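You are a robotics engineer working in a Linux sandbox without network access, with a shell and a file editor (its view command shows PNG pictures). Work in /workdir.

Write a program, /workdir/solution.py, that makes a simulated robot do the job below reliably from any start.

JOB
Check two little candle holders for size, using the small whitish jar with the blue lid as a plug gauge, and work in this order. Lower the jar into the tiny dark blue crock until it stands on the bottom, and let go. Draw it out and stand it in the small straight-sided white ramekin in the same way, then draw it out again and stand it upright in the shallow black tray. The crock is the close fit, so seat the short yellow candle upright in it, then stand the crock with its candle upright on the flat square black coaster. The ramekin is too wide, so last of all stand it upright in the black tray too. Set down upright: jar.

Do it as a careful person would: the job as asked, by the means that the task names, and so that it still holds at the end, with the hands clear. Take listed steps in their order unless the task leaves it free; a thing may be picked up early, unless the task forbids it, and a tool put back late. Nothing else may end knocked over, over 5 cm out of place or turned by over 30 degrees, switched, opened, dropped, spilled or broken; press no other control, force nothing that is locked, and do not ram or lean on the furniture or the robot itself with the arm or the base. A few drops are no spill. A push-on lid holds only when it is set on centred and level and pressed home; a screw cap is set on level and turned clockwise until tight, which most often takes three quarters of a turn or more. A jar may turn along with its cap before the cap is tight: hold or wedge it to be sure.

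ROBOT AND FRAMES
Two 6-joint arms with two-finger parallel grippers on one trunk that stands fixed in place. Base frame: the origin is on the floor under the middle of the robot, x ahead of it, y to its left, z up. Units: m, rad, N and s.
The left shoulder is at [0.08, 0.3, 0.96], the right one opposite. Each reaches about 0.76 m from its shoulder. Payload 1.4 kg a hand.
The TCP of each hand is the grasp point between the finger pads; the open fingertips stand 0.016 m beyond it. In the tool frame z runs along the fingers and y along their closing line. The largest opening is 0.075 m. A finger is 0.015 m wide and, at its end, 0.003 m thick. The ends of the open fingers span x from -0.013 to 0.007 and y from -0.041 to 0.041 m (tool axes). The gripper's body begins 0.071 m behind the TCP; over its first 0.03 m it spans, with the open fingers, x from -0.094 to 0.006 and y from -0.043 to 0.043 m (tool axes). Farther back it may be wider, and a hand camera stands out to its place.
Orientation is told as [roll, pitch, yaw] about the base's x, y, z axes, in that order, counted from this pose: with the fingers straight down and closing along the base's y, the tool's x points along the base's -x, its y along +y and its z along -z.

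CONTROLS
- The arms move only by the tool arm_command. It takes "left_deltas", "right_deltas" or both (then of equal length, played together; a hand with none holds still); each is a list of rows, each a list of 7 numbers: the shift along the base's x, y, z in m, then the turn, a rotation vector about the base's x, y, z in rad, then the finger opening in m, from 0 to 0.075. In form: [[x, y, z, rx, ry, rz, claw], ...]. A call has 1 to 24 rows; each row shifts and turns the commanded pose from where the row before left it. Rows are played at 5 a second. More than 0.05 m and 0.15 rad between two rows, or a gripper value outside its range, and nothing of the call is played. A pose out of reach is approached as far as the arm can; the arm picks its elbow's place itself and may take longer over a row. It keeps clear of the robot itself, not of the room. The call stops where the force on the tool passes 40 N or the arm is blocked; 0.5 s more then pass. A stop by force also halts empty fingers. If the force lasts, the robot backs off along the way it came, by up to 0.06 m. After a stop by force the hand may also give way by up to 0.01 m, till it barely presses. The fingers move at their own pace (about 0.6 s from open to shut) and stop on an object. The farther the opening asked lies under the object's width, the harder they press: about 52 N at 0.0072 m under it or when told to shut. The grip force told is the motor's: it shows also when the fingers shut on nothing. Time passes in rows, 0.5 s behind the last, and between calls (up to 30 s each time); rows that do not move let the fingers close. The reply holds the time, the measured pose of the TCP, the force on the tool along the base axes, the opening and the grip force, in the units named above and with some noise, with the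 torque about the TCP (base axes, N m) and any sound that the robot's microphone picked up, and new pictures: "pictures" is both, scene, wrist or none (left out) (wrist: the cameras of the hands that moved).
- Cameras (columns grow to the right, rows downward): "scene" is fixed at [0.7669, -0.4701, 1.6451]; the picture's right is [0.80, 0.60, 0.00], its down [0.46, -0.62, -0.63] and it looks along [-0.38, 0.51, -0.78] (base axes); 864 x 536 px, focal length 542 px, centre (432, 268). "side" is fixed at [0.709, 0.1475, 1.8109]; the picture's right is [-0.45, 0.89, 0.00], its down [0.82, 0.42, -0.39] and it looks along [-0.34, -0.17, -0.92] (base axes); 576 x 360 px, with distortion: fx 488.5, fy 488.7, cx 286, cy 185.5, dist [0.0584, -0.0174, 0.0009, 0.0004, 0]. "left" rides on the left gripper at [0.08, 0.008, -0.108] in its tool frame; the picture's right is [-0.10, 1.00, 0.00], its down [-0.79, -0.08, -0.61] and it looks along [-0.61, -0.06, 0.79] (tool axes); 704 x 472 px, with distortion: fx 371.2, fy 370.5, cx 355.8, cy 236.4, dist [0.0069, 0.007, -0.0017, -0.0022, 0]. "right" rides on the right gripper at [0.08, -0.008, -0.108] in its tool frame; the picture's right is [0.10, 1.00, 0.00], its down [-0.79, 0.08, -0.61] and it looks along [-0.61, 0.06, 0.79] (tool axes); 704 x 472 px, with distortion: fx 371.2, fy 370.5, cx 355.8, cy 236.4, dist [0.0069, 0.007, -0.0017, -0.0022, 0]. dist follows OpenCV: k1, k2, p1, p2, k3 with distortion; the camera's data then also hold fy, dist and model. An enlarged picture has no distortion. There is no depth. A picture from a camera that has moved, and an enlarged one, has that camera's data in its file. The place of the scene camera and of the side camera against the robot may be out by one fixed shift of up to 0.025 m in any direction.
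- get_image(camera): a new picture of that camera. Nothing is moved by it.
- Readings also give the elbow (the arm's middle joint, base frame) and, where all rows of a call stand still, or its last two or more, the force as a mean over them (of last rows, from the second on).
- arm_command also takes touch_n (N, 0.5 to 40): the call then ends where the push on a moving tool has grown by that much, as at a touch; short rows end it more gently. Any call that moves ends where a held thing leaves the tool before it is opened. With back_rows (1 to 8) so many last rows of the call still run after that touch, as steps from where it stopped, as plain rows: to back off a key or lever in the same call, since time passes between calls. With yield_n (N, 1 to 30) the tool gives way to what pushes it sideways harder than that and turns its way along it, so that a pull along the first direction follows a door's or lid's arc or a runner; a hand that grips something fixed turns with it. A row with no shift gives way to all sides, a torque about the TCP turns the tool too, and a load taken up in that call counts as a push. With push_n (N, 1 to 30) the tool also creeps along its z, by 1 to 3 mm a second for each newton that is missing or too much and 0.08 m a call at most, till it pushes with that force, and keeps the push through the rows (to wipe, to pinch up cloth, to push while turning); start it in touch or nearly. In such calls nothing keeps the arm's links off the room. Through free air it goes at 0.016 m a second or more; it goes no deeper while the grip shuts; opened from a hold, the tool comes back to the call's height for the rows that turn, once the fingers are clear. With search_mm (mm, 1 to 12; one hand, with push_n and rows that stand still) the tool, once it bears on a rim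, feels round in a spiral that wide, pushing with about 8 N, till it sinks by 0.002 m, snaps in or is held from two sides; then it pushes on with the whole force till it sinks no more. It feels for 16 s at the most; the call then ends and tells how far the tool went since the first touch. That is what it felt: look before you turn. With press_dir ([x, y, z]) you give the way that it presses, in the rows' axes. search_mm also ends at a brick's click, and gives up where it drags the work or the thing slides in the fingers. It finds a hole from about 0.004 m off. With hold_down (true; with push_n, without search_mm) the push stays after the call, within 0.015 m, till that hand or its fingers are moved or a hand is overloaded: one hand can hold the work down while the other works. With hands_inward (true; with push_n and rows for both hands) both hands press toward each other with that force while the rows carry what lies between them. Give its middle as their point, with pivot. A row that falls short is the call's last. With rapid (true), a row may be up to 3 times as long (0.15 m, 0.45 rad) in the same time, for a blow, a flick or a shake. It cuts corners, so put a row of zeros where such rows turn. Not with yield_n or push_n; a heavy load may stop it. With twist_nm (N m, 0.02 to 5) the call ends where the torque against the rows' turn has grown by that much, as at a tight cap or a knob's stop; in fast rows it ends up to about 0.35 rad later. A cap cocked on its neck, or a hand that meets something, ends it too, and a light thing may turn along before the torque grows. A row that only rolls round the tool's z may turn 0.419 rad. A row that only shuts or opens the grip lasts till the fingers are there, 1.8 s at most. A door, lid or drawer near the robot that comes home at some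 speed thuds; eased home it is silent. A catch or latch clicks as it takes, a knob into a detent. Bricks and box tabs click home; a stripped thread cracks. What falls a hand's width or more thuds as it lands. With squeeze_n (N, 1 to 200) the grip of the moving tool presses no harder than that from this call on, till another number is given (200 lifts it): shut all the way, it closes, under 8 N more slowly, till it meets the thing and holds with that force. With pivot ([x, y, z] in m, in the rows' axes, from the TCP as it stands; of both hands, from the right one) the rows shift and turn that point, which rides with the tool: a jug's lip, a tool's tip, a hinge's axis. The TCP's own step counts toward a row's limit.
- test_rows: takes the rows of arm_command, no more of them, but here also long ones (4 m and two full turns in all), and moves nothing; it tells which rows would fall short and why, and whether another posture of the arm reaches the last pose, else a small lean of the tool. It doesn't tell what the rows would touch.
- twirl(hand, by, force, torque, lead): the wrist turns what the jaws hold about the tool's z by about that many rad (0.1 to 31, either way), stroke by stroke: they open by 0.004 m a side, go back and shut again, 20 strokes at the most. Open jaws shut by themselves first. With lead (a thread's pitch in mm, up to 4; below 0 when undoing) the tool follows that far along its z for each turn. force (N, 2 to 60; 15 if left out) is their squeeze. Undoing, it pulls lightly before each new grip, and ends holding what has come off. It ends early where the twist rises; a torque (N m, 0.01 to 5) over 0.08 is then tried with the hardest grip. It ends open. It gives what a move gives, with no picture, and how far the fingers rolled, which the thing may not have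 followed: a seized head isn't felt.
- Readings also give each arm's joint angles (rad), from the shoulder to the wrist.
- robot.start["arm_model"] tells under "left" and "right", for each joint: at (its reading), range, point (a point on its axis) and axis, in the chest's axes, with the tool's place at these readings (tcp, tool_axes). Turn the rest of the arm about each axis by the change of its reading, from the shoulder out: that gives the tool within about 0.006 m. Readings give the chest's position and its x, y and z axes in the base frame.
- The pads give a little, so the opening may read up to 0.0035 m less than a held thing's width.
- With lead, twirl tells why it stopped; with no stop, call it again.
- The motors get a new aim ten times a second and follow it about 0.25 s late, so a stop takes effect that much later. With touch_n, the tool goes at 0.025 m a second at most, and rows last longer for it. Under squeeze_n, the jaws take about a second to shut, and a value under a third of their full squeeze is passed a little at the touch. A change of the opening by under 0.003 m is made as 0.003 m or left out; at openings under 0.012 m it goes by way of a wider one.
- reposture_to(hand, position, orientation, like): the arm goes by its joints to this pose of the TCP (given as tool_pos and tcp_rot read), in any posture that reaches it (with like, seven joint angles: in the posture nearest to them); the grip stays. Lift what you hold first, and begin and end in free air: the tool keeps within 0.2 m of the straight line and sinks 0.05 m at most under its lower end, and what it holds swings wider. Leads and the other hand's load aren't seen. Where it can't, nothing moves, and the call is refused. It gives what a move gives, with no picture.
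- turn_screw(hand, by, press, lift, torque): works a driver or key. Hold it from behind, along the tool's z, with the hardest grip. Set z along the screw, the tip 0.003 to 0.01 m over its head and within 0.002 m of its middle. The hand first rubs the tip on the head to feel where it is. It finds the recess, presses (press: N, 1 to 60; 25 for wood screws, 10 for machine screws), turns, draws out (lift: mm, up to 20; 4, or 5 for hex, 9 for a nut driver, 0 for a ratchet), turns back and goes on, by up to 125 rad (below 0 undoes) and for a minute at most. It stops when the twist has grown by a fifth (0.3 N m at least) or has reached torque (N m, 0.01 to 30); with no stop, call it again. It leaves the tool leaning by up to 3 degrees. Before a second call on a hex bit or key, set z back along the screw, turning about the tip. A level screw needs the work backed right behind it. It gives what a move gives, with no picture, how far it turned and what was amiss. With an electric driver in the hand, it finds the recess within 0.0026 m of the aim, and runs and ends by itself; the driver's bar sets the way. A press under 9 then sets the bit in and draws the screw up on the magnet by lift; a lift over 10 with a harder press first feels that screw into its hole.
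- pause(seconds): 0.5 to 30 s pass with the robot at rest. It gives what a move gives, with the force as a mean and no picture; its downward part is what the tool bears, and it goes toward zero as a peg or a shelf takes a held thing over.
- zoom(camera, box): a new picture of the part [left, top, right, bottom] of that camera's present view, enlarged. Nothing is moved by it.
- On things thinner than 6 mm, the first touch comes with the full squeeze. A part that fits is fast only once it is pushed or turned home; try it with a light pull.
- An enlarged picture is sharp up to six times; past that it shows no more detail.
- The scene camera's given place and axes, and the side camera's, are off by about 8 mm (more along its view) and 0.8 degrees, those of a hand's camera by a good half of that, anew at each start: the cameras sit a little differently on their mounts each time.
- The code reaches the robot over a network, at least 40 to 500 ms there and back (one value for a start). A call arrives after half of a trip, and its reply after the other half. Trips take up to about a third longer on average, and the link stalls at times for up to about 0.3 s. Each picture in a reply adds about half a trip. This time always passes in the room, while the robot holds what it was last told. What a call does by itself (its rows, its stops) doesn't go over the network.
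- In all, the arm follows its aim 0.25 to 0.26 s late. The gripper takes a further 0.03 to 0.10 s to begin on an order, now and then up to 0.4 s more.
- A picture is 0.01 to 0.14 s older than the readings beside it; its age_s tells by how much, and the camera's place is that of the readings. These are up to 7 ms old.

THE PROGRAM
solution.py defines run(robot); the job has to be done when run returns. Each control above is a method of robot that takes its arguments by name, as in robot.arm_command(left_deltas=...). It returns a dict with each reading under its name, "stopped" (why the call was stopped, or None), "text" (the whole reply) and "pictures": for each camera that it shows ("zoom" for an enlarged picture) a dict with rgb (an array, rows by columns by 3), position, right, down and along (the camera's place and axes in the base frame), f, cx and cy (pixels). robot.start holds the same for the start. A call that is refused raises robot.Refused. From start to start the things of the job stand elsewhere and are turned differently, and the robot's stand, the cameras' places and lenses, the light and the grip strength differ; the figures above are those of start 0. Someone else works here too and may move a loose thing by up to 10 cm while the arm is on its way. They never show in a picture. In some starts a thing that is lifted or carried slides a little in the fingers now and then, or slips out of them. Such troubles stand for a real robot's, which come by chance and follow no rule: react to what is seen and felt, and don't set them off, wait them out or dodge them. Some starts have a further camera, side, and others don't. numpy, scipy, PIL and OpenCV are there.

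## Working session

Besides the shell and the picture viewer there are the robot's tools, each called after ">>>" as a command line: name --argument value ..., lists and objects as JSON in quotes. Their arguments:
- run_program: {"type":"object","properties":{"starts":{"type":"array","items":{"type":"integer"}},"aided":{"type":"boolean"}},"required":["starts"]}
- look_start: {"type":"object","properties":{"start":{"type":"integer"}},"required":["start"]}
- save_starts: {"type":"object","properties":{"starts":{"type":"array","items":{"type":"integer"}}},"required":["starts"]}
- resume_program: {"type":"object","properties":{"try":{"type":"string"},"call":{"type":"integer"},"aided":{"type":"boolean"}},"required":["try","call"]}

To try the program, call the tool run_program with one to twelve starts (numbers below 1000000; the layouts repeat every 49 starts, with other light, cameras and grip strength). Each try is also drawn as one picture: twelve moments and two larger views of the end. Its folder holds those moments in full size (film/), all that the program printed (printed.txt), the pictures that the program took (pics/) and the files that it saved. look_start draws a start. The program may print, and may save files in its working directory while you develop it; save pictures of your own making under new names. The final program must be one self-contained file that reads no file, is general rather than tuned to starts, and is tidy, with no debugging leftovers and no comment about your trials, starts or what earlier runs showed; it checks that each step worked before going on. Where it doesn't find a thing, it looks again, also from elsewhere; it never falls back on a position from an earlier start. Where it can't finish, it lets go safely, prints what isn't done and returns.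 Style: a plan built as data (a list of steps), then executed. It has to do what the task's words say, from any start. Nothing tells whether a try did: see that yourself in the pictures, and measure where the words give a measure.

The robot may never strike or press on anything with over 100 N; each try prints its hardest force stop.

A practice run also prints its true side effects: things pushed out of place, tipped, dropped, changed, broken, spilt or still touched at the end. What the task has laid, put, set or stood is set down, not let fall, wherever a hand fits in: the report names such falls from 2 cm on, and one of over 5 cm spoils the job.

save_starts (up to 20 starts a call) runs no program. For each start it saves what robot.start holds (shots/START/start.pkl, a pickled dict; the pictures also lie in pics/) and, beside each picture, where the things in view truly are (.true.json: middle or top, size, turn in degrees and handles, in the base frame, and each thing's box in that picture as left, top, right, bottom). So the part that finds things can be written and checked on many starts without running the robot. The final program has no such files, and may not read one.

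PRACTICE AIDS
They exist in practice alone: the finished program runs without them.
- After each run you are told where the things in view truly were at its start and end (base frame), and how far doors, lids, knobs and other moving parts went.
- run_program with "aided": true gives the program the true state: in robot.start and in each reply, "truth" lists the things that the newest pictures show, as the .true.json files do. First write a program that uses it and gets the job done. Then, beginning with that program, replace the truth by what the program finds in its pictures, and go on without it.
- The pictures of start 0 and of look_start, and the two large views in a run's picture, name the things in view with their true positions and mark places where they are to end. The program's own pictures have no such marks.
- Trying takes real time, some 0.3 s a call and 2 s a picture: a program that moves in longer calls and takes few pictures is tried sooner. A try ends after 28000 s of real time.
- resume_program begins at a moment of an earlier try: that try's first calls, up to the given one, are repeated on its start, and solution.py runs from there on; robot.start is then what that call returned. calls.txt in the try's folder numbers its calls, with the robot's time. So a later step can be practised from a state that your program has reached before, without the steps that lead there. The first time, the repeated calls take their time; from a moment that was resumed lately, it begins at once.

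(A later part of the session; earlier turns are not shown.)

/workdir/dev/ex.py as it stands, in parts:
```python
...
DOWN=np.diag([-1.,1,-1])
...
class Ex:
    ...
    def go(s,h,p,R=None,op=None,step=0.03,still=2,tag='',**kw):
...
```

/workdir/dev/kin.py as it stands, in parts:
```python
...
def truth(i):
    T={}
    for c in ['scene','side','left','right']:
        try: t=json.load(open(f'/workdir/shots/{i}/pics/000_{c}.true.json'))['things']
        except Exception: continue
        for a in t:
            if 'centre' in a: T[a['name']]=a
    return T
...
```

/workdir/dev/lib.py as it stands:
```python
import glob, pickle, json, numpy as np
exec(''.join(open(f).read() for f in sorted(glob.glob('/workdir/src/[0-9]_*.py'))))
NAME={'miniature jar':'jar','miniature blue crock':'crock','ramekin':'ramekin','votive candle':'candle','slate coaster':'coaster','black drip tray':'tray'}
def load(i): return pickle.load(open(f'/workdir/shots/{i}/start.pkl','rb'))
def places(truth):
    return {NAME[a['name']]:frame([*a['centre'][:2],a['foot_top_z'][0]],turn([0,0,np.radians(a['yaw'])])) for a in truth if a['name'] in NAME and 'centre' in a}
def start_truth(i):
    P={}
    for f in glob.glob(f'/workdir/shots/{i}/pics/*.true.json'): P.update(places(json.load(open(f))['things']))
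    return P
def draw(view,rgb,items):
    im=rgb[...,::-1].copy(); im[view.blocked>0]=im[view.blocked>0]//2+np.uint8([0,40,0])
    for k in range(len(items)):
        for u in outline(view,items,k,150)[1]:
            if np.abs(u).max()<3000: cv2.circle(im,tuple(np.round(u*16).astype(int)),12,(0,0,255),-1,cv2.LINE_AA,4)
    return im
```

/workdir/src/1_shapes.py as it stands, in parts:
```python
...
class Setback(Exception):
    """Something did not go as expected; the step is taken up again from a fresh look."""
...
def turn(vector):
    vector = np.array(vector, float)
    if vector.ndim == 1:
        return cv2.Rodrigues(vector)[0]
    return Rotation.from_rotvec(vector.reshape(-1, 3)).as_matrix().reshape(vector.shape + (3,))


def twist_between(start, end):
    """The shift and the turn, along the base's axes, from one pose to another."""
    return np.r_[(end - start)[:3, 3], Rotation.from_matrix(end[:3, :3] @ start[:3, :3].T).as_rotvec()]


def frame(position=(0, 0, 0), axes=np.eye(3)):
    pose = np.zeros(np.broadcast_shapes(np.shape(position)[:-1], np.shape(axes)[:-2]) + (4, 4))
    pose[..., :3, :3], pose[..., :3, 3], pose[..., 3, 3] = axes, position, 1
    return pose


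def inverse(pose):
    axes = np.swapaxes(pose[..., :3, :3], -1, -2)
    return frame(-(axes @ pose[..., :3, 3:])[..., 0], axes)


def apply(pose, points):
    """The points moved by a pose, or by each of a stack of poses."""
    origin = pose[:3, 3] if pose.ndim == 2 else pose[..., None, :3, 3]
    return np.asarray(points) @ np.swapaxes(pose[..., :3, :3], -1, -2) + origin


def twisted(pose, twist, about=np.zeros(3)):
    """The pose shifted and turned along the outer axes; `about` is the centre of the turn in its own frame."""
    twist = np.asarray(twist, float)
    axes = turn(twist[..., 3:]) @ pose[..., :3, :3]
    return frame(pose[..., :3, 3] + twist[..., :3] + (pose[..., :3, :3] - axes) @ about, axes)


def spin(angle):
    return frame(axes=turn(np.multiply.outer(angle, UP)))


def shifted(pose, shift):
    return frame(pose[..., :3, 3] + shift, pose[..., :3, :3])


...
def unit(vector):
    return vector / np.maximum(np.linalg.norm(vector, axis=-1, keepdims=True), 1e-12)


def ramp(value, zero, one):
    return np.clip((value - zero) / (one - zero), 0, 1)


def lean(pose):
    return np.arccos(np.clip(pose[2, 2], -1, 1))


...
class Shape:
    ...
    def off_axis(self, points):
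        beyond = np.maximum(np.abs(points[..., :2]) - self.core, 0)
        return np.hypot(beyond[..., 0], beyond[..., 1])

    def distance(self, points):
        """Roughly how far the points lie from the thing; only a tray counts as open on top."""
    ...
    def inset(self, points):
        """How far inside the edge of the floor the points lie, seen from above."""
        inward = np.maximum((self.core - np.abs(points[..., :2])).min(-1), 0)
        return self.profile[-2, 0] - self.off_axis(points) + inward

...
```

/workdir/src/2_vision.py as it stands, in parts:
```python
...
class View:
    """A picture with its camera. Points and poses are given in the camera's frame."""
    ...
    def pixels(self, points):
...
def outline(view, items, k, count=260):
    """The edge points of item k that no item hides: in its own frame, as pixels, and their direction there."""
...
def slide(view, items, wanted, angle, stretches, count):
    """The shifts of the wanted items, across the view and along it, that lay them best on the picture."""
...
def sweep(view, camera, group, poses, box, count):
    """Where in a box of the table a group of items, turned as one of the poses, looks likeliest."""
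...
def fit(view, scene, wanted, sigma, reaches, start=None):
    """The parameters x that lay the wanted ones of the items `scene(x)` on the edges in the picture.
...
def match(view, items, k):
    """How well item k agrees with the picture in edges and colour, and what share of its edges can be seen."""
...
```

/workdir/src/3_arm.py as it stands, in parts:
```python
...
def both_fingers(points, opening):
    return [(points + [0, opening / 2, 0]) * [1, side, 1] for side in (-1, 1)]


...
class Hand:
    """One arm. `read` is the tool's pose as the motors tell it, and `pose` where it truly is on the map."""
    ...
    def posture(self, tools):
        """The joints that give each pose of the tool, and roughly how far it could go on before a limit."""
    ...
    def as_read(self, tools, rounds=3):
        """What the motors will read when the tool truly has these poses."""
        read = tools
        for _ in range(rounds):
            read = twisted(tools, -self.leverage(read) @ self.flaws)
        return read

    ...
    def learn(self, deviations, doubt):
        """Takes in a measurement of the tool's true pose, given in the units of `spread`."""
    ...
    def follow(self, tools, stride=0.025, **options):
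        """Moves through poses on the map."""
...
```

```bash
cd /workdir; cat >> src/2_vision.py <<'E'


def seek(view, scene, wanted, sigma, start):
    """Like `fit`, but searches all of the picture that sigma allows for the first of the wanted items."""
    def middle(x):
        shape, pose = scene(x)[wanted[0]]
        return apply(pose, shape.middle)

    here = middle(start)
    slopes = np.array([(middle(start + d) - here) * 1e3 for d in np.diag(sigma * 1e-3)]).T
    along = np.linalg.norm(unit(here) @ slopes) / np.linalg.norm(here)
    across = np.linalg.norm(np.cross(unit(here), slopes.T)) / np.linalg.norm(here)
    stretches = np.arange(-int(50 * along), int(50 * along) + 1) * 0.05
    shifts = [np.zeros(3)] + slide(view, scene(start), wanted, np.clip(2.5 * across, 0.04, 0.35), stretches, 3)
    tries = [fit(view, scene, wanted, sigma, (8, 5, 3, 2), start + sigma * (np.linalg.pinv(slopes) @ shift))[0]
             for shift in shifts]

    def merit(x):
        agreement = match(view, scene(x), wanted[0])
        return agreement.quality * min(1, 0.5 + 2 * agreement.shown) - 0.004 * np.sum((x / sigma) ** 2)

    return max(tries, key=merit)
E
cat > src/4_bench.py <<'E'


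# ---------------------------------------------------------------- the map of the things

AREA = (0.05, 0.89, -0.6, 0.72)
HOLDERS = ['crock', 'ramekin', 'coaster', 'tray']
SNUG = HOLDERS[:2]
SURE = {'ramekin': 0.7, 'crock': 0.58, 'candle': 0.74, 'jar': 0.66, 'tray': 0.58, 'coaster': 0.76}
YAWS = {'tray': np.arange(20) * np.pi / 20, 'coaster': np.arange(6) * np.pi / 12}


class Bench:
    """Where the things stand that are not in a hand."""

    def __init__(self, robot):
        self.robot, self.places = robot, {}
        self.camera = View(robot.start['pictures']['scene']).pose

    def holder(self, name, place):
        """What the thing stands in or on if it is at this place; None for the table."""
        for other in HOLDERS[HOLDERS.index(name) + 1 if name in HOLDERS else 0:]:
            if other in self.places and SHAPES[other].inset(apply(inverse(self.places[other]), place[:3, 3])) > 0:
                return other

    def level(self, holder):
        return self.places[holder][2, 3] + SHAPES[holder].floor if holder else TABLE

    def rested(self, name, place):
        return shifted(place, UP * (self.level(self.holder(name, place)) - place[2, 3]))

    def depth(self, name, place):
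        """How far the thing has to rise from this place to be clear of what it stands in."""
        holder = self.holder(name, place)
        return SHAPES[holder].height - SHAPES[holder].floor if holder else 0

    def group(self, name):
        """The thing and what stands in it and goes along with it, each with its pose in the thing's frame."""
        riders = [other for other, place in self.places.items() if self.holder(other, place) == name and name in SNUG]
        return {name: np.eye(4), **{other: inverse(self.places[name]) @ self.places[other] for other in riders}}

    def put(self, group, place):
        self.places.update({name: place @ seat for name, seat in group.items()})

    def scene_view(self):
        return View(self.robot.get_image(camera='scene')['pictures']['scene'])

    def examine(self, view, camera, group, place):
        """How well a group of things shows near a place, and where it fits the picture best."""
        name, back = next(iter(group)), inverse(camera)
        shape, others = SHAPES[name], {n: p for n, p in self.places.items() if n not in group}

        def budged(x):
            return twisted(place, np.r_[x[:3], 0, 0, x[3]], shape.middle)

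        def scene(x):
            return ([(SHAPES[n], back @ budged(x) @ seat) for n, seat in group.items()]
                    + [(SHAPES[n], back @ p) for n, p in others.items()])

        reaches = (12, 9, 6, 4, 3, 2, 2) if shape.core.any() else (5, 4, 3, 2, 2)
        x, _ = fit(view, scene, range(len(group)), [0.02, 0.02, 0.015, 0.2], reaches)
        quality, shown = match(view, scene(x), 0)
        ray = apply(budged(x), shape.middle) - camera[:3, 3]
        found = shifted(budged(x), -ray * x[2] / ray[2])
        taken = any(np.linalg.norm((found - p)[:2, 3]) < 0.03 and n not in HOLDERS and name not in HOLDERS
                    for n, p in others.items())
        return 0 if taken else quality * min(1, shown + 0.45), found

    def find(self, view, camera, name, box):
        """Searches a box of the table for the thing, and puts it on the map if it is surely there."""
        group = self.group(name)
        poses = frame(UP * TABLE) @ spin(YAWS.get(name, np.zeros(1)))
        guesses = sweep(view, camera, [(SHAPES[n], seat) for n, seat in group.items()], poses, box, 5)
        found = [self.examine(view, camera, group, self.rested(name, guess)) for guess in guesses]
        quality, place = max(found, key=lambda entry: entry[0], default=(0, None))
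        if quality >= SURE[name]:
            self.put(group, place)
        return quality >= SURE[name]

    def watch(self, view, camera, names, anywhere=False):
        """Brings the places of the things up to date; returns those that the picture does not show."""
        unseen = []
        for name in names:
            box = AREA
            if name in self.places:
                group, place = self.group(name), self.places[name]
                if self.holder(name, place) in SNUG:
                    continue
                quality, found = self.examine(view, camera, group, place)
                if quality >= SURE[name]:
                    if np.linalg.norm(twist_between(place, found) * [1, 1, 0, 0, 0, SHAPES[name].core[0]]) > 0.009:
                        self.put(group, found)
                    continue
                if not anywhere:
                    box = np.repeat(place[:2, 3], 2) + [-0.12, 0.119, -0.12, 0.119]
            if not self.find(view, camera, name, box):
                unseen.append(name)
        return unseen

    def level_camera(self, view):
        """Corrects the scene camera's height and slant from the sizes and shapes of the things on the table."""
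        names = list(self.places)

        def places(x):
            return [twisted(self.places[n], [a, b, 0, 0, 0, c]) for n, (a, b, c) in zip(names, x[6:].reshape(-1, 3))]

        def scene(x):
            back = inverse(twisted(self.camera, x[:6]))
            return [(SHAPES[n], back @ place) for n, place in zip(names, places(x))]

        x, _ = fit(view, scene, range(len(names)), [0.011] * 3 + [0.008] * 3 + [0.2] * 3 * len(names), (5, 4, 3, 2, 2))
        self.camera, self.places = twisted(self.camera, x[:6]), dict(zip(names, places(x)))

    def look(self, hand, name, loose=None):
        """Takes a picture with the hand, and corrects the hand's pose, its load and the map by it.

        The named thing has to show in it. A `loose` thing is not taken to stand level on anything.
        """
        view, pose, spread = hand.view(), hand.pose, hand.spread()
        back = inverse(pose @ hand.mount)
        near = [n for n, place in self.places.items() if n == name or self.within_view(view, n, back @ place)]
        names, held = list(hand.load) + near, len(hand.load)
        sigma = np.concatenate([np.ones(6), [0.004, 0.001, 0.004, 0.015, 0.06, 0.015, 0.2]]
                               + [[0.004, 0.004, 0.006, 0.08, 0.08, 0.2] if n == loose else
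                                  [0.003, 0.003, 0.0003, 0.001, 0.001, 0.02 if n in YAWS else 0.2] for n in near])

        def load(x):
            slip = twisted(np.eye(4), x[6:12])
            return {n: slip @ seat @ spin(x[12]) for n, seat in hand.load.items()}

        def places(x):
            return {n: twisted(self.places[n], t, SHAPES[n].middle) for n, t in zip(near, x[13:].reshape(-1, 6))}

        def scene(x):
            back = inverse(twisted(pose, spread @ x[:6]) @ hand.mount)
            return ([(SHAPES[n], inverse(hand.mount) @ seat) for n, seat in load(x).items()]
                    + [(SHAPES[n], back @ place) for n, place in places(x).items()])

        x, target = np.zeros(len(sigma)), [names.index(n) for n in self.group(name) if n in names]
        if held:
            x = seek(view, scene, range(held), sigma, x)
        x = seek(view, scene, target, sigma, x)
        x, _ = fit(view, scene, range(len(names)), sigma, (8, 5, 3), x)
        agreeing = [k for k in range(len(names)) if k < held or k in target or match(view, scene(x), k).quality > 0.4]
        x, doubt = fit(view, scene, agreeing, sigma, (3, 2, 2), x)
        matches = dict(zip(names, (match(view, scene(x), k) for k in range(len(names)))))
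        for n in names[:min(held, 1)] + [name]:
            if matches[n].quality < 0.35:
                raise Setback(f'the {hand.side} hand does not see the {n} where it should be')
        hand.learn(x[:6], doubt[:6, :6])
        hand.load = load(x)
        self.places.update(places(x))
        return matches

    @staticmethod
    def within_view(view, name, pose):
        middle = apply(pose, SHAPES[name].middle)
        margin = view.focal[0] * SHAPES[name].radius / max(middle[2], 0.05)
        return middle[2] > 0.03 and (np.abs(view.pixels(middle) - view.size / 2) < view.size / 2 + margin).all()
E
cat > src/5_planner.py <<'E'


# ---------------------------------------------------------------- choosing grips and ways

PINCH = 0.007
GRIP_HEIGHTS = {'jar': [0.067], 'candle': [0.047], 'crock': [0.044, 0.052], 'ramekin': [0.024, 0.03]}
TILTS = np.radians(np.arange(20, 70, 5))
HEADINGS = np.radians(np.arange(-180, 180, 10))
FINGER_POINTS = mm([(6, 0, 16), (6, 3, 16), (-8, 3, 16), (6, 5, 3), (-14, 5, 3), (6, 8, -12), (-28, 8, -12),
                    (6, 15, -30), (6, 0, -30), (-45, 12, -30), (6, 25, -52), (6, 0, -52)])
BODY_POINTS = mm([(6, y, z) for y in (-60, -40, -20, 0, 20, 40, 60) for z in (-65, -98)]
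                 + [(-94, y, -70) for y in (-43, 0, 43)] + [(x, 0, -135) for x in (5, 25, 45, 65)]
                 + [(-10, 0, -170), (-10, 0, -210), (-44, 40, -170), (-44, -40, -170)])
CAMERA_POINTS = mm([(x, y, z) for x in (-13, 13) for y in (-13, 13) for z in (2, -26)] + [(0, -13, -12)])
UNWORKABLE = 50
DETOUR = 5
Move = namedtuple('Move', 'effort hand name seat holder spot')


def seat_for(tilt, height):
    """The pose, in the tool's frame, of a thing that is pinched at this height by fingers tilted from its axis."""
    return inverse(frame(UP * height, turn([0, -tilt, 0]) @ DOWN) @ frame(-UP * PINCH))


def stance(place, heading, seat):
    """The tool's pose at which a thing in this seat is at this place, with the hand turned to the heading."""
    grip = inverse(seat)
    return frame(place[:3, 3]) @ spin(heading - np.arctan2(-grip[0, 1], grip[1, 1])) @ grip


def stood_off(tools, back, up):
    return shifted(tools, back * unit(np.cross(UP, tools[..., :3, 1])) + up * UP)


def strain(room, plenty):
    """The cost of having so little room; it is prohibitive where there is none."""
    return 6 * ramp(room, plenty, 0) ** 2 + (room < 0.002) * (UNWORKABLE - 1000 * room)


class Planner:
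    def __init__(self, bench, hands):
        self.bench, self.hands = bench, hands

    def clearance(self, tools, points, apart_from):
        """How near the points, given in the tool's frame, come to the table, the arms' feet or the things."""
        points = apply(tools, points).astype(np.float32)
        gaps = points[..., 2] - TABLE
        for hand in self.hands:
            gaps = np.minimum(gaps, np.linalg.norm((points - hand.base)[..., :2], axis=-1) - 0.06)
        for name, place in self.bench.places.items():
            if name not in apart_from:
                gaps = np.minimum(gaps, SHAPES[name].distance(apply(inverse(place), points)))
        return gaps.min(-1)

    @staticmethod
    def body(hand):
        return np.r_[BODY_POINTS, apply(hand.mount, CAMERA_POINTS)]

    def efforts(self, hand, name, place, seat, depth, moved=()):
        """For each heading, the cost of taking the thing from this place, or of setting it down there."""
        group, holder = list(self.bench.group(name)) + list(moved), self.bench.holder(name, place)
        tools = stance(place, HEADINGS, seat)
        tools = np.array([stood_off(tools, back, up) for back, up in ((0, 0), (0, depth + 0.014), (0.06, depth + 0.03))])
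        joints = hand.posture(hand.as_read(tools, 1))
        cost = strain(joints.spare.min(0), 0.03)
        cost += (joints.angles[0, :, 4] - np.pi / 2) ** 2 + 0.3 * joints.angles[0, :, 5] ** 2
        near = cost < max(2 * UNWORKABLE, cost.min() + 1)
        fingers = self.clearance(tools[:, near], np.concatenate(both_fingers(FINGER_POINTS, OPEN)),
                                 group + [holder] * (holder in SNUG))
        body = self.clearance(tools[:, near], self.body(hand), group)
        cost[near] += strain(fingers.min(0), 0.012) + strain(body.min(0), 0.025)
        cost[~near] += 2 * UNWORKABLE
        return cost

    def heading(self, hand, name, place, seat):
        cost = self.efforts(hand, name, place, seat, self.bench.depth(name, place))
        if cost.min() >= UNWORKABLE:
            raise Setback(f'the {hand.side} hand has no room to work with the {name} there')
        return HEADINGS[cost.argmin()]

    def grips(self, name):
        """The ways to hold the thing: hand, seat and awkwardness."""
        return [(hand, seat_for(tilt, height), ((tilt - 0.5) / 0.45) ** 2 + 0.7 * rank)
                for hand in self.hands for tilt in TILTS for rank, height in enumerate(GRIP_HEIGHTS[name])]

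    def costs(self, name, place, grips, depth=None, moved=()):
        depth = self.bench.depth(name, place) if depth is None else depth
        return np.array([self.efforts(hand, name, place, seat, depth, moved).min() + awkward / 2
                         for hand, seat, awkward in grips])

    def goal(self, holder, spot):
        """The place at a spot on the floor of a holder, or of the table."""
        position = apply(self.bench.places[holder], spot) if holder else spot
        return frame([*position[:2], self.bench.level(holder)])

    def room_at(self, name, place, holder):
        """How far the thing would stand from all the others."""
        centre = place[:3, 3] + UP * 0.004
        gaps = [SHAPES[other].off_axis(apply(inverse(there), centre)) - SHAPES[other].rim
                for other, there in self.bench.places.items() if other != holder and other not in self.bench.group(name)]
        return min(gaps) - SHAPES[name].radius

    def spots(self, name, holder):
        """The spots where the thing may be stood on the holder, or on the table among the other things."""
        if holder == 'tray':
            spots = [np.array([x, y, 0]) for x in (-0.065, -0.045, 0, 0.045, 0.065) for y in (-0.012, 0, 0.012)]
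            spots = [spot for spot in spots if SHAPES[holder].inset(spot) > SHAPES[name].radius + 0.012]
        elif holder:
            return [np.zeros(3)]
        else:
            hull = cv2.convexHull(np.float32([place[:2, 3] for place in self.bench.places.values()]))
            grid = np.mgrid[AREA[0]:AREA[1]:0.03, AREA[2]:AREA[3]:0.03].reshape(2, -1).T
            spots = [np.r_[xy, 0] for xy in grid if cv2.pointPolygonTest(hull, tuple(xy), True) > 0.015]
        return [spot for spot in spots if self.room_at(name, self.goal(holder, spot), holder) > 0.025]

    def crowding(self, step, spot):
        """The cost of setting down the thing that comes later, with this step's thing standing at the spot."""
        if not step.leave_room_for:
            return 0
        later, before = step.leave_room_for, dict(self.bench.places)
        self.bench.places[step.thing] = self.goal(step.onto, spot)
        grips = [(hand, seat_for(0.75, GRIP_HEIGHTS[later][0]), 0) for hand in self.hands]
        cost = min([self.costs(later, self.goal(step.onto, other), grips).min()
                    for other in self.spots(later, step.onto)], default=UNWORKABLE)
        self.bench.places = before
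        return min(cost, 10)

    def next_move(self, step):
        """The best move toward the end of a step: straight there, or first bringing a thing within easier reach."""
        name, holder, grips = step.thing, step.onto, self.grips(step.thing)
        spots = self.spots(name, holder)
        if not spots:
            raise Setback(f'the {holder} has no room for the {name}')
        take = self.costs(name, self.bench.places[name], grips)
        give = np.array([self.costs(name, self.goal(holder, spot), grips) + self.crowding(step, spot) for spot in spots])
        at, grip = np.unravel_index((take + give).argmin(), give.shape)
        moves = [Move(take[grip] + give[at, grip], *grips[grip][:1], name, grips[grip][1], holder, spots[at])]
        if moves[0].effort > DETOUR + 3:
            for spot in self.spots(name, None):
                there = self.costs(name, self.goal(None, spot), grips)
                hand, seat, _ = grips[(take + there).argmin()]
                moves.append(Move(DETOUR + (take + there).min() + (there + give).min(), hand, name, seat, None, spot))
        if moves[0].effort > DETOUR + 3 and holder in SNUG:
            holds, shape = self.grips(holder), SHAPES[holder]
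            fetch = self.costs(holder, self.bench.places[holder], holds)
            for spot in self.spots(holder, None):
                there = self.goal(None, spot)
                bring = fetch + self.costs(holder, there, holds)
                after = take + self.costs(name, shifted(there, UP * shape.floor), grips, shape.height - shape.floor, [holder])
                hand, seat, _ = holds[bring.argmin()]
                moves.append(Move(DETOUR + bring.min() + after.min(), hand, holder, seat, None, spot))
        return min(moves, key=lambda move: move.effort)

    def route(self, hand, end):
        """Poses from where the hand is to the end that keep it and its load clear of everything."""
        start, random = hand.pose, np.random.default_rng(0)
        t = np.linspace(0, 1, 21)[1:]
        straight = twisted(start, np.outer(t, twist_between(start, end)))
        bumps = np.array([np.interp(t, [0, 0.2, 0.5, 0.8, 1], np.eye(5)[k]) for k in (1, 2, 3)]).T
        rings = [apply(seat, SHAPES[name].grid[1:-1:2, ::3].reshape(-1, 3)) for name, seat in hand.load.items()]
        points = np.concatenate([self.body(hand), *both_fingers(FINGER_POINTS, hand.opening), *rings])
        margin = 0.03 if hand.looks else 0.06

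        def ways(offsets):
            twists = np.zeros((len(offsets), len(t), 6))
            twists[..., [0, 1, 2, 5]] = bumps @ offsets
            return twisted(straight, twists)

        def cost(tools):
            steps = np.diff(tools[..., :3, 3], axis=1, prepend=np.tile(start[:3, 3], (len(tools), 1, 1)))
            lengths = np.linalg.norm(steps, axis=-1)
            risk = strain(self.clearance(tools, points, ()), margin) + strain(hand.posture(hand.as_read(tools, 1)).spare, 0.02)
            return (risk * (0.01 + lengths)).sum(1) + 0.3 * lengths.sum(1) + 2 * (lengths ** 2).sum(1)

        best, spread = np.zeros((3, 4)), np.array([0.04, 0.04, 0.04, 0.15])
        pull = np.r_[unit((hand.base - start[:3, 3] / 2 - end[:3, 3] / 2) * [1, 1, 0]), 0]
        tries = np.array([np.tile(pull * back + [0, 0, up, 0], (3, 1))
                          for back in np.arange(-0.04, 0.2, 0.04) for up in np.arange(0, 0.15, 0.02)])
        for shrink in (1, 0.7, 0.5, 0.35, 0.2, 0.1):
            best = tries[cost(ways(tries)).argmin()]
            tries = np.r_[best[None], best + random.normal(size=(50, 3, 4)) * spread * shrink]
        tools = ways(best[None])[0]
        if self.clearance(tools[1:-1], points, ()).min() < 0:
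            raise Setback(f'the {hand.side} hand finds no clear way')
        return tools
E
cd dev; cat > tp.py <<'E'
from lib import *
import types,time,sys
for i in range(int(sys.argv[1]),40,2):
    rb=types.SimpleNamespace(start=load(i)); B=Bench(rb); B.places=start_truth(i); H=[Hand(rb,h) for h in ('left','right')]; pl=Planner(B,H); out=[]; t=time.time()
    for step in PLAN:
        for k in range(4):
            m=pl.next_move(step); g=pl.goal(m.holder,m.spot)
            tilt=np.degrees(lean(inverse(m.seat)@frame(axes=DOWN)))
            a=pl.efforts(m.hand,m.name,B.places[m.name],m.seat,B.depth(m.name,B.places[m.name])).min(); b=pl.efforts(m.hand,m.name,g,m.seat,B.depth(m.name,g)).min()
            out.append('%s%s>%s%.0f:%.0f,%.0f'%(m.hand.side[0].upper(),m.name[:3],(m.holder or '___')[:3],tilt,a,b))
            B.put(B.group(m.name),g)
            if m.holder: break
    print(i,'%.0fs'%(time.time()-t),' '.join(out),flush=True)
E
export OMP_NUM_THREADS=1; (timeout 560 python tp.py 0 > o0.txt & timeout 560 python tp.py 1 > o1.txt; wait); sort -n o0.txt o1.txt
```

```text
0 2s Rjar>cro40:0,0 Rjar>ram40:0,0 Ljar>tra55:0,0 Rcan>cro35:0,0 Rcro>coa30:0,0 Lram>tra50:0,0
1 2s Rjar>cro55:0,0 Rjar>ram55:0,0 Rjar>tra55:0,0 Rcan>cro55:0,0 Rcro>coa50:0,0 Lram>tra50:0,0
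2 2s Rjar>cro30:0,0 Rjar>ram50:0,0 Ljar>tra50:0,0 Rcan>cro30:0,0 Rcro>coa40:0,0 Lram>tra40:0,0
3 1s Rjar>cro45:0,0 Rjar>ram65:0,2 Ljar>tra45:0,0 Rcan>cro40:0,0 Rcro>coa35:0,0 Lram>tra35:0,0
4 2s Rjar>cro65:0,0 Rjar>ram65:0,2 Ljar>tra60:0,0 Rcan>cro60:0,0 Rcro>coa55:0,0 Lram>tra50:1,0
5 2s Rjar>cro50:0,0 Rjar>ram50:0,0 Ljar>tra45:0,0 Rcan>cro45:0,0 Rcro>coa40:0,0 Lram>tra40:0,0
6 2s Rjar>cro35:0,0 Rjar>ram55:0,0 Ljar>tra40:0,0 Rcan>cro35:0,0 Rcro>coa30:0,0 Lram>tra30:0,0
7 2s Rjar>cro50:0,0 Ljar>ram60:0,0 Ljar>tra45:0,0 Rcan>cro50:0,0 Rcro>coa45:0,0 Lram>tra40:0,0
8 2s Rjar>cro65:0,0 Lram>___45:0,0 Rjar>ram65:0,0 Ljar>tra50:0,0 Rcan>cro60:0,0 Rcro>coa55:0,0 Lram>tra45:0,0
9 2s Rjar>cro40:0,0 Ljar>ram45:0,0 Ljar>tra30:0,0 Rcan>cro35:0,0 Rcro>coa30:0,0 Lram>tra30:0,0
10 2s Rjar>cro50:0,0 Ljar>ram65:0,0 Ljar>tra50:0,0 Rcan>cro50:0,0 Rcro>coa45:0,0 Lram>tra40:0,0
11 2s Rjar>cro55:0,0 Rjar>ram55:0,0 Ljar>tra45:0,0 Rcan>cro50:0,0 Rcro>coa45:0,0 Lram>tra40:0,0
12 2s Rjar>cro60:0,0 Rjar>ram60:0,0 Ljar>tra50:0,0 Rcan>cro55:0,1 Rcro>coa55:0,0 Lram>tra40:0,0
13 1s Ljar>cro50:0,0 Ljar>ram50:0,0 Ljar>tra45:0,0 Lcan>cro50:0,0 Rcro>coa60:0,0 Lram>tra40:0,0
14 2s Rjar>cro55:0,0 Rjar>ram60:0,0 Ljar>tra40:0,0 Rcan>cro55:0,0 Rcro>coa50:0,0 Lram>tra35:0,0
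15 2s Rjar>cro45:0,0 Rjar>ram45:0,0 Ljar>tra30:0,0 Rcan>cro45:0,0 Rcro>coa35:0,0 Lram>tra30:0,0
16 2s Rjar>cro35:0,0 Rjar>ram55:0,0 Ljar>tra45:0,0 Rcan>cro30:0,0 Rcro>coa30:0,0 Lram>tra40:0,0
17 2s Rjar>cro60:0,0 Rjar>ram60:0,0 Ljar>tra55:0,0 Rcan>cro55:0,0 Rcro>coa50:0,0 Lram>tra45:0,0
18 2s Ljar>cro40:0,0 Ljar>ram45:0,0 Ljar>tra45:0,0 Rcan>cro30:0,0 Rcro>coa40:0,0 Lram>tra40:0,0
19 5s Rcro>___65:6,3 Rjar>cro55:0,0 Ljar>ram60:0,0 Ljar>tra55:0,0 Rcan>cro40:0,0 Rcro>coa30:0,0 Lram>tra45:0,0
20 1s Rjar>cro55:0,0 Ljar>ram65:0,0 Ljar>tra55:0,0 Rcan>cro50:0,0 Rcro>coa45:0,0 Lram>tra45:0,0
21 2s Rjar>cro45:0,0 Rjar>ram55:0,0 Ljar>tra40:0,0 Rcan>cro40:0,0 Rcro>coa35:0,0 Lram>tra35:0,0
22 2s Rjar>cro40:0,0 Rjar>ram50:0,0 Ljar>tra60:0,0 Rcan>cro40:0,0 Rcro>coa30:0,0 Lram>tra50:0,0
23 2s Ljar>cro45:0,0 Ljar>ram45:0,0 Ljar>tra30:0,0 Lcan>cro45:0,0 Rcro>coa50:0,0 Lram>tra30:0,0
24 2s Rjar>cro55:0,0 Rjar>ram65:0,0 Ljar>tra40:0,0 Rcan>cro50:0,0 Rcro>coa45:0,0 Lram>tra35:0,0
25 5s Rcro>___65:5,3 Ljar>cro45:0,0 Ljar>ram60:0,0 Ljar>tra60:0,0 Lcan>cro35:0,0 Rcro>coa55:0,0 Lram>tra50:0,0
26 2s Rjar>cro60:0,0 Rjar>ram65:0,4 Ljar>tra50:0,0 Rcan>cro55:0,1 Rcro>coa50:0,0 Lram>tra45:0,0
27 2s Ljar>cro55:0,0 Ljar>ram55:0,0 Ljar>tra55:0,0 Rcan>cro50:0,0 Rcro>coa45:0,0 Lram>tra45:0,0
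28 2s Rjar>cro55:0,0 Rjar>ram55:0,0 Ljar>tra30:0,0 Rcan>cro55:0,0 Rcro>coa50:0,0 Lram>tra30:0,0
29 1s Ljar>cro60:0,0 Ljar>ram60:0,0 Ljar>tra55:0,0 Lcan>cro60:0,0 Rcro>coa60:1,0 Lram>tra45:0,0
30 2s Rjar>cro50:0,0 Rjar>ram50:0,0 Ljar>tra35:0,0 Rcan>cro45:0,0 Rcro>coa45:0,0 Lram>tra30:0,0
31 2s Ljar>cro45:0,0 Ljar>ram50:0,0 Ljar>tra50:0,0 Lcan>cro45:0,0 Rcro>coa55:0,0 Lram>tra40:0,0
32 2s Ljar>cro30:0,0 Ljar>ram30:0,0 Ljar>tra30:0,0 Lcan>cro30:0,0 Lcro>coa35:0,0 Lram>tra30:0,0
33 2s Rjar>cro55:0,0 Rjar>ram55:0,0 Ljar>tra35:0,0 Rcan>cro50:0,0 Rcro>coa45:0,0 Lram>tra30:0,0
34 3s Rcro>___65:9,2 Ljar>cro60:0,0 Ljar>ram50:0,0 Ljar>tra50:0,0 Lcan>cro35:0,0 Rcro>coa60:0,0 Lram>tra45:0,0
35 1s Ljar>cro55:0,0 Ljar>ram55:0,0 Ljar>tra55:0,0 Lcan>cro50:0,0 Rcro>coa55:1,0 Lram>tra45:0,0
36 2s Rjar>cro45:0,0 Ljar>ram60:0,0 Ljar>tra45:0,0 Rcan>cro45:0,0 Rcro>coa40:0,0 Lram>tra40:0,0
37 2s Rjar>cro50:0,0 Ljar>ram55:0,0 Ljar>tra35:0,0 Rcan>cro45:0,0 Rcro>coa40:0,0 Lram>tra30:0,0
38 1s Rjar>cro65:0,1 Rjar>ram65:1,0 Ljar>tra55:0,0 Rcan>cro60:1,3 Rcro>coa60:0,0 Lram>tra45:0,0
39 2s Rjar>cro50:0,0 Rjar>ram60:0,0 Ljar>tra40:0,0 Rcan>cro50:0,0 Rcro>coa45:0,0 Lram>tra30:0,0
```

```bash
cd /workdir; cat > src/6_work.py <<'E'


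# ---------------------------------------------------------------- doing the job

PARKING_TURNS = np.radians([70, 35, 0, 100])
WIDTHS = {'jar': (0.032, 0.045), 'candle': (0.033, 0.043), 'crock': (0.049, 0.058), 'ramekin': (0.066, 0.074)}
TOUCH = 20
ATTEMPTS = 8


class Worker:
    def __init__(self, robot):
        self.bench = Bench(robot)
        self.hands = [Hand(robot, side) for side in ('left', 'right')]
        self.planner = Planner(self.bench, self.hands)
        self.bench.watch(View(robot.start['pictures']['scene']), self.bench.camera, SURE)

    # ---- getting about

    @staticmethod
    def aloft(hand, heading, distance, height):
        position = [*hand.base[:2] + distance * np.array([np.cos(heading), np.sin(heading)]), TABLE + height]
        return stance(frame(position), heading, seat_for(0.5, 0))

    def parking(self, hand, choice):
        """A pose out of the way; the first choice is the one that hides least from the scene camera."""
        eye = self.bench.camera[:3, 3]
        rays = unit(np.array([[0.5, 0, TABLE]] + [place[:3, 3] for place in self.bench.places.values()]) - eye)

        def hiding(tool):
            joints = np.r_[hand.posture(tool).points, tool[None, :3, 3]]
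            arm = np.linspace(joints[:-1], joints[1:], 5).reshape(-1, 1, 3)
            return ramp(np.linalg.norm(np.cross(arm - eye, rays), axis=-1).min(0), 0.16, 0.04).sum()

        poses = [self.aloft(hand, angle * np.sign(hand.base[1]), 0.25, 0.17) for angle in PARKING_TURNS]
        return sorted(poses, key=hiding)[choice % len(poses)]

    def travel(self, hand, end):
        if not hand.follow(self.planner.route(hand, end), touch_n=None):
            raise Setback(f'the {hand.side} hand was stopped on its way')

    def park(self, hand, choice=0):
        if hand.parked != choice:
            self.travel(hand, self.parking(hand, choice))
            hand.parked = choice

    def get_ready(self):
        """Lifts the hands over the table's edge and maps the table."""
        for hand in self.hands:
            hand.follow([shifted(hand.pose, UP * max(TABLE + 0.11 - hand.pose[2, 3], 0)), self.parking(hand, 0)])
            hand.parked = 0
        self.survey()
        self.bench.level_camera(self.bench.scene_view())

    def survey(self):
        """Finds every thing with the arms out of the way; for what stays hidden, looks again from elsewhere."""
        bench, missing = self.bench, list(SURE)
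        for choice in range(3):
            for hand in self.hands:
                self.park(hand, choice)
            missing = bench.watch(bench.scene_view(), bench.camera, missing, anywhere=True)
            if not missing:
                return

    def take_bearings(self, hand, name):
        """A first look from well above the things, to learn how far the hand's readings are out."""
        x, y = self.bench.places[name][:2, 3] - hand.base[:2]
        self.travel(hand, self.aloft(hand, np.arctan2(y, x), np.clip(np.hypot(x, y) - 0.15, 0.25, 0.42), 0.14))
        self.bench.watch(self.bench.scene_view(), self.bench.camera, list(self.bench.places))
        self.bench.look(hand, name)

    def arrive(self, hand, tool, name):
        """Goes to a pose near the named thing, and makes sure that the thing is still there."""
        bench = self.bench
        expected = bench.places.get(name)
        self.travel(hand, tool)
        bench.watch(bench.scene_view(), bench.camera, list(bench.places))
        if name and np.linalg.norm((bench.places[name] - expected)[:2, 3]) > 0.02:
            raise Setback(f'the {name} has been moved')
        bench.look(hand, name)

    # ---- taking and setting down

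    def pick_up(self, hand, name, seat):
        bench = self.bench
        heading = self.planner.heading(hand, name, bench.places[name], seat)

        def short_of_it(back, up):
            return stood_off(stance(bench.places[name], heading, seat), back, up)

        self.arrive(hand, short_of_it(0.06, 0.045), name)
        for back, up in (0.025, 0.015), (0, 0):
            hand.go(short_of_it(back, up))
            bench.look(hand, name)
        hand.go(short_of_it(0, 0), within=0.002)
        hand.grip(0)
        if not WIDTHS[name][0] < hand.opening < WIDTHS[name][1]:
            raise Setback(f'the fingers did not close on the {name}')
        group, place = bench.group(name), bench.places[name]
        depth = bench.depth(name, place)
        seat = inverse(hand.pose) @ place
        seat[1, 3] -= apply(seat, UP * GRIP_HEIGHTS[name][0])[1]
        hand.load = {other: seat @ offset for other, offset in group.items()}
        for other in group:
            del bench.places[other]
        start = hand.pose
        for up in np.linspace(0, depth + 0.018, int(depth / 0.02) + 2)[1:]:
            hand.go(shifted(start, UP * up), within=0.003)

    def set_down(self, hand, holder, spot):
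        bench, planner = self.bench, self.planner
        name = next(iter(hand.load))
        heading = planner.heading(hand, name, planner.goal(holder, spot), hand.load[name])
        depth = bench.depth(name, planner.goal(holder, spot))

        def short_of_it(back, up):
            return stood_off(stance(planner.goal(holder, spot), heading, hand.load[name]), back, up)

        self.arrive(hand, short_of_it(0.06, depth + 0.025), holder)
        hand.go(short_of_it(0.025, depth + 0.013))
        bench.look(hand, holder)
        end = 0.013 if (name, holder) == ('candle', 'crock') else -0.003
        if holder in SNUG:
            for up in (depth + 0.005, depth - 0.012):
                hand.go(short_of_it(0, up), touch_n=TOUCH)
                bench.look(hand, holder)
        if holder == 'crock':
            hand.go(short_of_it(0, 0.022), touch_n=TOUCH)
        if end < 0:
            hand.go(short_of_it(0, 0.007), within=0.002, touch_n=TOUCH)
            bench.look(hand, holder)
        hand.follow([short_of_it(0, end)], stride=0.004, touch_n=TOUCH)
        self.let_go(hand)
        bench.look(hand, name, loose=name)
        place = bench.places[name]
        if bench.holder(name, place) != holder or lean(place) > 0.15 or abs(place[2, 3] - bench.level(holder)) > 0.005:
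            raise Setback(f'the {name} does not stand right')
        self.stand(bench.group(name), place)

    def stand(self, group, place):
        name = next(iter(group))
        self.bench.put(group, self.bench.rested(name, frame(place[:3, 3]) @ spin(np.arctan2(place[1, 0], place[0, 0]))))

    def let_go(self, hand):
        name, load, hand.load = next(iter(hand.load)), hand.load, {}
        self.stand({other: inverse(load[name]) @ seat for other, seat in load.items()}, hand.pose @ load[name])
        start = hand.pose
        hand.grip(OPEN)
        hand.follow([stood_off(start, 0.01, 0.02), stood_off(start, 0.055, 0.045)], stride=0.012)

    def carry_out(self, step):
        while True:
            move = self.planner.next_move(step)
            if move.effort > UNWORKABLE:
                raise Setback(f'no hand can bring the {step.thing} to the {step.onto}')
            for hand in self.hands:
                if hand is not move.hand:
                    self.park(hand)
            if not move.hand.looks:
                self.take_bearings(move.hand, move.name)
                continue
            self.pick_up(move.hand, move.name, move.seat)
            self.set_down(move.hand, move.holder, move.spot)
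            if move.holder:
                return


def run(robot):
    worker = Worker(robot)
    worker.get_ready()
    for step in PLAN:
        try:
            worker.carry_out(step)
        except Setback as setback:
            print(setback)
            return
    for hand in worker.hands:
        worker.park(hand)
E
sed -i 's/, touch_n=None)/)/' src/6_work.py
python - <<'E'
s=open('/workdir/src/4_bench.py').read()
s=s.replace("""        x, target = np.zeros(len(sigma)), [names.index(n) for n in self.group(name) if n in names]
        if held:
            x = seek(view, scene, range(held), sigma, x)
        x = seek(view, scene, target, sigma, x)
""","""        x, target = np.zeros(len(sigma)), [names.index(n) for n in self.group(name) if n in names]
        for wanted in range(held), target:
            if wanted:
                x = seek(view, scene, wanted, sigma, x)
""")
s=s.replace("""        for n in names[:min(held, 1)] + [name]:
""","""        for n in names[:min(held, 1)] + [name] * bool(name):
""")
s=s.replace("""        hand.load = load(x)
        self.places.update(places(x))
        return matches
""","""        hand.load = load(x)
        self.places.update(places(x))
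""")
s=s.replace("""        for other in HOLDERS[HOLDERS.index""","""        for other in HOLDERS[HOLDERS.index""")
open('/workdir/src/4_bench.py','w').write(s)
E
cat > dev/hook.py <<'E'


# ======== development harness (not part of the final file)
import os, pickle, time, traceback
_NAME={'miniature jar':'jar','miniature blue crock':'crock','ramekin':'ramekin','votive candle':'candle','slate coaster':'coaster','black drip tray':'tray'}
class _D: log=None; n=0; truth={}; pic=None; calls=0; t=0; last=None; worker=None
def _say(*a): print(*a,file=_D.log,flush=True)
def _f(v,k=1000,d=1): return '['+' '.join('%.*f'%(d,x*k) for x in np.ravel(v))+']'
class _Robot:
    def __init__(s,r): s.r=r; s.start=r.start; s.Refused=r.Refused; s.note(r.start)
    def note(s,a):
        for t in a.get('truth') or []:
            if t['name'] in _NAME and 'centre' in t: _D.truth[_NAME[t['name']]]=dict(t,call=_D.calls)
    def __getattr__(s,k):
        def f(**kw):
            a=getattr(s.r,k)(**kw); _D.calls+=1; s.note(a)
            if k=='get_image': _D.pic=a['pictures'][kw['camera']]
            if k=='arm_command':
                h='left' if 'left_deltas' in kw else 'right'; rows=np.array(kw[h+'_deltas']); p=np.array(a[h+'_tool_pos'])
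                _say('  c%d t%.0f %s n%d d%s got%s F%s o%.1f g%.0f %s'%(_D.calls,a['time_s'],h[0],len(rows),_f(rows[:,:3].sum(0)),_f(p-_D.last.get(h,p)),_f(a[h+'_ft_force'],1,0),a[h+'_opening']*1000,a[h+'_grip_force'],' '.join(filter(None,[str(a['stopped'] or ''),str(a.get('sound') or '')]))))
                _D.last[h]=p
            return a
        return f
def _wrap(cls,name,before=None,after=None):
    old=getattr(cls,name)
    def new(s,*a,**k):
        c=before(s,*a,**k) if before else None
        try: r=old(s,*a,**k)
        except Setback as e:
            if after: after(s,c,e,*a,**k)
            raise
        if after: after(s,c,r,*a,**k)
        return r
    setattr(cls,name,new)
def _state(o): return pickle.dumps({k:v for k,v in o.__dict__.items() if k!='robot'})
_match=match
def match(view,items,k):
    r=_match(view,items,k); _D.seen=(view,items); return r
def _look0(b,hand,name,**k): return _state(b),_state(hand),hand.pose,dict(hand.load),time.process_time()
def _look1(b,c,r,hand,name,**k):
    _D.n+=1; pickle.dump((c[0],c[1],_D.pic,name,k,dict(_D.truth)),open('looks/%03d.pkl'%_D.n,'wb'))
    view,items=_D.seen; im=_D.pic['rgb'][...,::-1].copy(); txt=[]
    for j,(sh,p) in enumerate(items):
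        n=[q for q in SHAPES if SHAPES[q] is sh]
        if not n: continue
        m=_match(view,items,j); txt.append('%s %.2f/%.1f'%(n[0][:3],*m))
        for u in outline(view,items,j,110)[1]:
            if np.abs(u).max()<3000: cv2.circle(im,tuple(np.round(u*16).astype(int)),14,(0,0,255),-1,cv2.LINE_AA,4)
    im=im[::-1,::-1].copy(); cv2.putText(im,'%d %s'%(_D.n,name),(5,22),0,.8,(0,0,255),2); cv2.imwrite('looks/%03d.jpg'%_D.n,im)
    tw=twist_between(c[2],hand.pose); out='L%d c%d %s %s: %s | jump%s%s'%(_D.n,_D.calls,hand.side[0],name,' '.join(txt),_f(tw[:3]),_f(tw[3:],57.3))
    if hand.load:
        n=next(iter(hand.load)); sl=twist_between(c[3][n],hand.load[n]); P=hand.pose@hand.load[n]
        out+=' slip%s lean%.1f'%(_f(apply(hand.load[n],UP*SHAPES[n].height)-apply(c[3][n],UP*SHAPES[n].height)),lean(P)*57.3)
        if name and all(_D.truth.get(q,{}).get('call')==_D.calls for q in (n,name)):
            est=apply(P,SHAPES[n].middle)-apply(b.places[name],SHAPES[name].middle); tr=np.array(_D.truth[n]['centre'])-_D.truth[name]['centre']
            out+=' rel%s true%s'%(_f(est),_f(tr,1000,0))
    if k.get('loose'): out+=' z%.1f lean%.1f'%((b.places[name][2,3]-TABLE)*1000,lean(b.places[name])*57.3)
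    _say(out,'%.1fs'%(time.process_time()-c[4]),'FAIL %s'%r if isinstance(r,Setback) else '')
_wrap(Bench,'look',_look0,_look1)
def _watch1(b,c,r,view,camera,names,**k):
    moved=['%s%s'%(n,_f((b.places[n]-c[n])[:2,3],1000,0)) for n in b.places if n in c and np.abs(b.places[n]-c[n]).max()>1e-6]
    _say('W c%d unseen %s moved %s'%(_D.calls,r,moved),'maperr '+' '.join(n[:3]+_f(b.places[n][:2,3]-_D.truth[n]['centre'][:2],1000,0) for n in b.places if n in _D.truth))
_wrap(Bench,'watch',lambda b,*a,**k:dict(b.places),_watch1)
def _move1(p,c,m,step):
    if not isinstance(m,Setback): _say('MOVE',m.hand.side,m.name,'>',m.holder,_f(m.spot,1000,0),'tilt %.0f effort %.1f'%(lean(inverse(m.seat)@frame(axes=DOWN))*57.3,m.effort))
_wrap(Planner,'next_move',None,_move1)
_init=Setback.__init__
def _setback(s,*a): _init(s,*a); _say('SETBACK c%d'%_D.calls,*a)
Setback.__init__=_setback
_run=run
def run(robot):
    os.makedirs('looks',exist_ok=True); _D.log=open('dbg.txt','w'); _D.n=_D.calls=0; _D.truth={}; _D.last={}
    try: _run(_Robot(robot))
    except Exception: _say(traceback.format_exc()); raise
E
cat > dev/build.sh <<'E'
#!/bin/bash
cd /workdir; if [ "$1" = final ]; then cat src/[0-9]_*.py > solution.py; else cat src/[0-9]_*.py dev/hook.py > solution.py; fi; python -m py_compile solution.py && wc -l solution.py
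E
chmod +x dev/build.sh; dev/build.sh; cd dev; python - <<'E'
from lib import *
import types,time
for i in (0,22,24,32):
    t=time.time(); w=Worker(types.SimpleNamespace(start=load(i))); P=start_truth(i)
    w.bench.level_camera(View(load(i)['pictures']['scene']))
    print(i,round(time.time()-t,1),{n:np.round((p-P[n])[:3,3]*1000).tolist() for n,p in w.bench.places.items()})
    h=w.hands[0]; p=w.parking(h,0); print(h.posture(p).angles.round(2),h.posture(p).spare); h.read=p
    t=time.time(); r=w.planner.route(h,stood_off(stance(P['jar'],-0.7,seat_for(.8,.067)),.06,.045)); print(time.time()-t, r[::3,:3,3].round(3).tolist())
E
```

```text
1256 solution.py
0 7.3 {'ramekin': [4.0, 19.0, 0.0], 'crock': [4.0, 17.0, 0.0], 'candle': [1.0, 18.0, 0.0], 'jar': [3.0, 19.0, 0.0], 'tray': [4.0, 23.0, 0.0], 'coaster': [3.0, 16.0, 0.0]}
[ 1.22 -0.35  1.84  1.15  1.57 -0.  ] 0.03840837477835457
0.12547039985656738 [[0.185, 0.53, 1.049], [0.309, 0.525, 1.026], [0.337, 0.337, 1.025], [0.365, 0.149, 1.024], [0.388, 0.07, 1.021], [0.41, -0.01, 1.018], [0.4, -0.051, 1.002]]
22 5.6 {'ramekin': [-1.0, 9.0, 0.0], 'crock': [-1.0, 7.0, 0.0], 'candle': [-2.0, 9.0, 0.0], 'jar': [-4.0, 8.0, 0.0], 'tray': [-4.0, 5.0, 0.0], 'coaster': [-0.0, 6.0, 0.0]}
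[ 1.22 -0.35  1.83  1.15  1.57 -0.  ] 0.03825921665998438
0.11365509033203125 [[0.18, 0.53, 1.041], [0.287, 0.526, 0.997], [0.326, 0.374, 1.015], [0.366, 0.222, 1.032], [0.376, 0.151, 1.03], [0.385, 0.08, 1.028], [0.378, -0.007, 1.005]]
24 5.4 {'ramekin': [-0.0, -12.0, 0.0], 'crock': [-2.0, -14.0, 0.0], 'candle': [-4.0, -12.0, 0.0], 'jar': [-2.0, -11.0, 0.0], 'tray': [1.0, -7.0, 0.0], 'coaster': [-3.0, -12.0, 0.0]}
[ 1.22 -0.35  1.83  1.15  1.57 -0.  ] 0.038371087002491325
0.11093497276306152 [[0.17, 0.533, 1.055], [0.245, 0.538, 1.052], [0.299, 0.435, 1.052], [0.352, 0.332, 1.052], [0.408, 0.24, 1.042], [0.465, 0.147, 1.032], [0.489, 0.09, 1.006]]
32 5.3 {'ramekin': [-14.0, -20.0, 0.0], 'crock': [-14.0, -22.0, 0.0], 'candle': [-16.0, -22.0, 0.0], 'jar': [-14.0, -18.0, 0.0], 'tray': [-13.0, -16.0, 0.0], 'coaster': [-15.0, -23.0, 0.0]}
[ 1.75 -0.35  1.83  1.15  1.57  0.  ] 0.03833379806423565
0.1135873794555664 [[0.024, 0.562, 1.063], [0.043, 0.618, 1.083], [0.148, 0.592, 1.043], [0.253, 0.566, 1.003], [0.282, 0.556, 1.0], [0.311, 0.546, 0.997], [0.31, 0.543, 0.997]]
```

>>> run_program --starts '[0]' --aided true

```text
start 0: the program ran to its end; ended at 291 s after 212 calls; force stops 0; side effects: none; picture: runs/006_start0/film.png
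truly, at the start (base frame, m): miniature jar middle [0.447, -0.107, 0.917], turned 129.0 degrees; blue pot top [0.593, -0.218, 0.886], turned 80.0 degrees; ramekin top [0.54, -0.121, 0.888], turned 109.0 degrees; black drip tray middle [0.503, 0.218, 0.892], turned 123.0 degrees; votive candle middle [0.379, -0.185, 0.905], turned -167.0 degrees; miniature blue crock middle [0.593, -0.218, 0.908], turned 80.0 degrees; slate coaster middle [0.459, -0.305, 0.884], turned -44.0 degrees; ramekin middle [0.54, -0.121, 0.897], turned 109.0 degrees; canning table right drawer middle [0.556, -0.293, 0.743], slid to 0.0 (shut 0.0, open 0.36); canning table middle drawer middle [0.556, 0.3, 0.743], slid to 0.0 (shut 0.0, open 0.36); half-frozen pork cube middle [0.687, 0.353, 0.898], turned 150.0 degrees; half-frozen pork cube middle [0.71, 0.314, 0.898], turned -90.0 degrees; pork dish middle [0.71, 0.34, 0.895], turned -90.0 degrees; juice glass middle [0.71, -0.4, 0.925], turned -90.0 degrees; half-frozen pork cube middle [0.733, 0.353, 0.898], turned 30.0 degrees
truly, at the end (base frame, m): miniature jar middle [0.534, 0.156, 0.921], turned 139.0 degrees; blue pot top [0.467, -0.305, 0.894], turned 71.0 degrees; ramekin top [0.485, 0.255, 0.892], turned 139.0 degrees; black drip tray middle [0.503, 0.218, 0.892], turned 123.0 degrees; votive candle middle [0.467, -0.305, 0.919], turned 176.0 degrees; miniature blue crock middle [0.467, -0.305, 0.916], turned 71.0 degrees; slate coaster middle [0.459, -0.305, 0.884], turned -44.0 degrees; ramekin middle [0.485, 0.255, 0.901], turned 139.0 degrees
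truly, parts that move: canning table right drawer slides from 0 (shut) to 360 (open) mm: 0 at the start, 0 to 0 on the way, 0 at the end; canning table middle drawer slides from 0 (shut) to 360 (open) mm: 0 at the start, 0 to 0 on the way, 0 at the end; citrus press lever turns from 0 (shut) to 85 (open) degrees: 0 at the start, 0 to 0 on the way, 0 at the end
```

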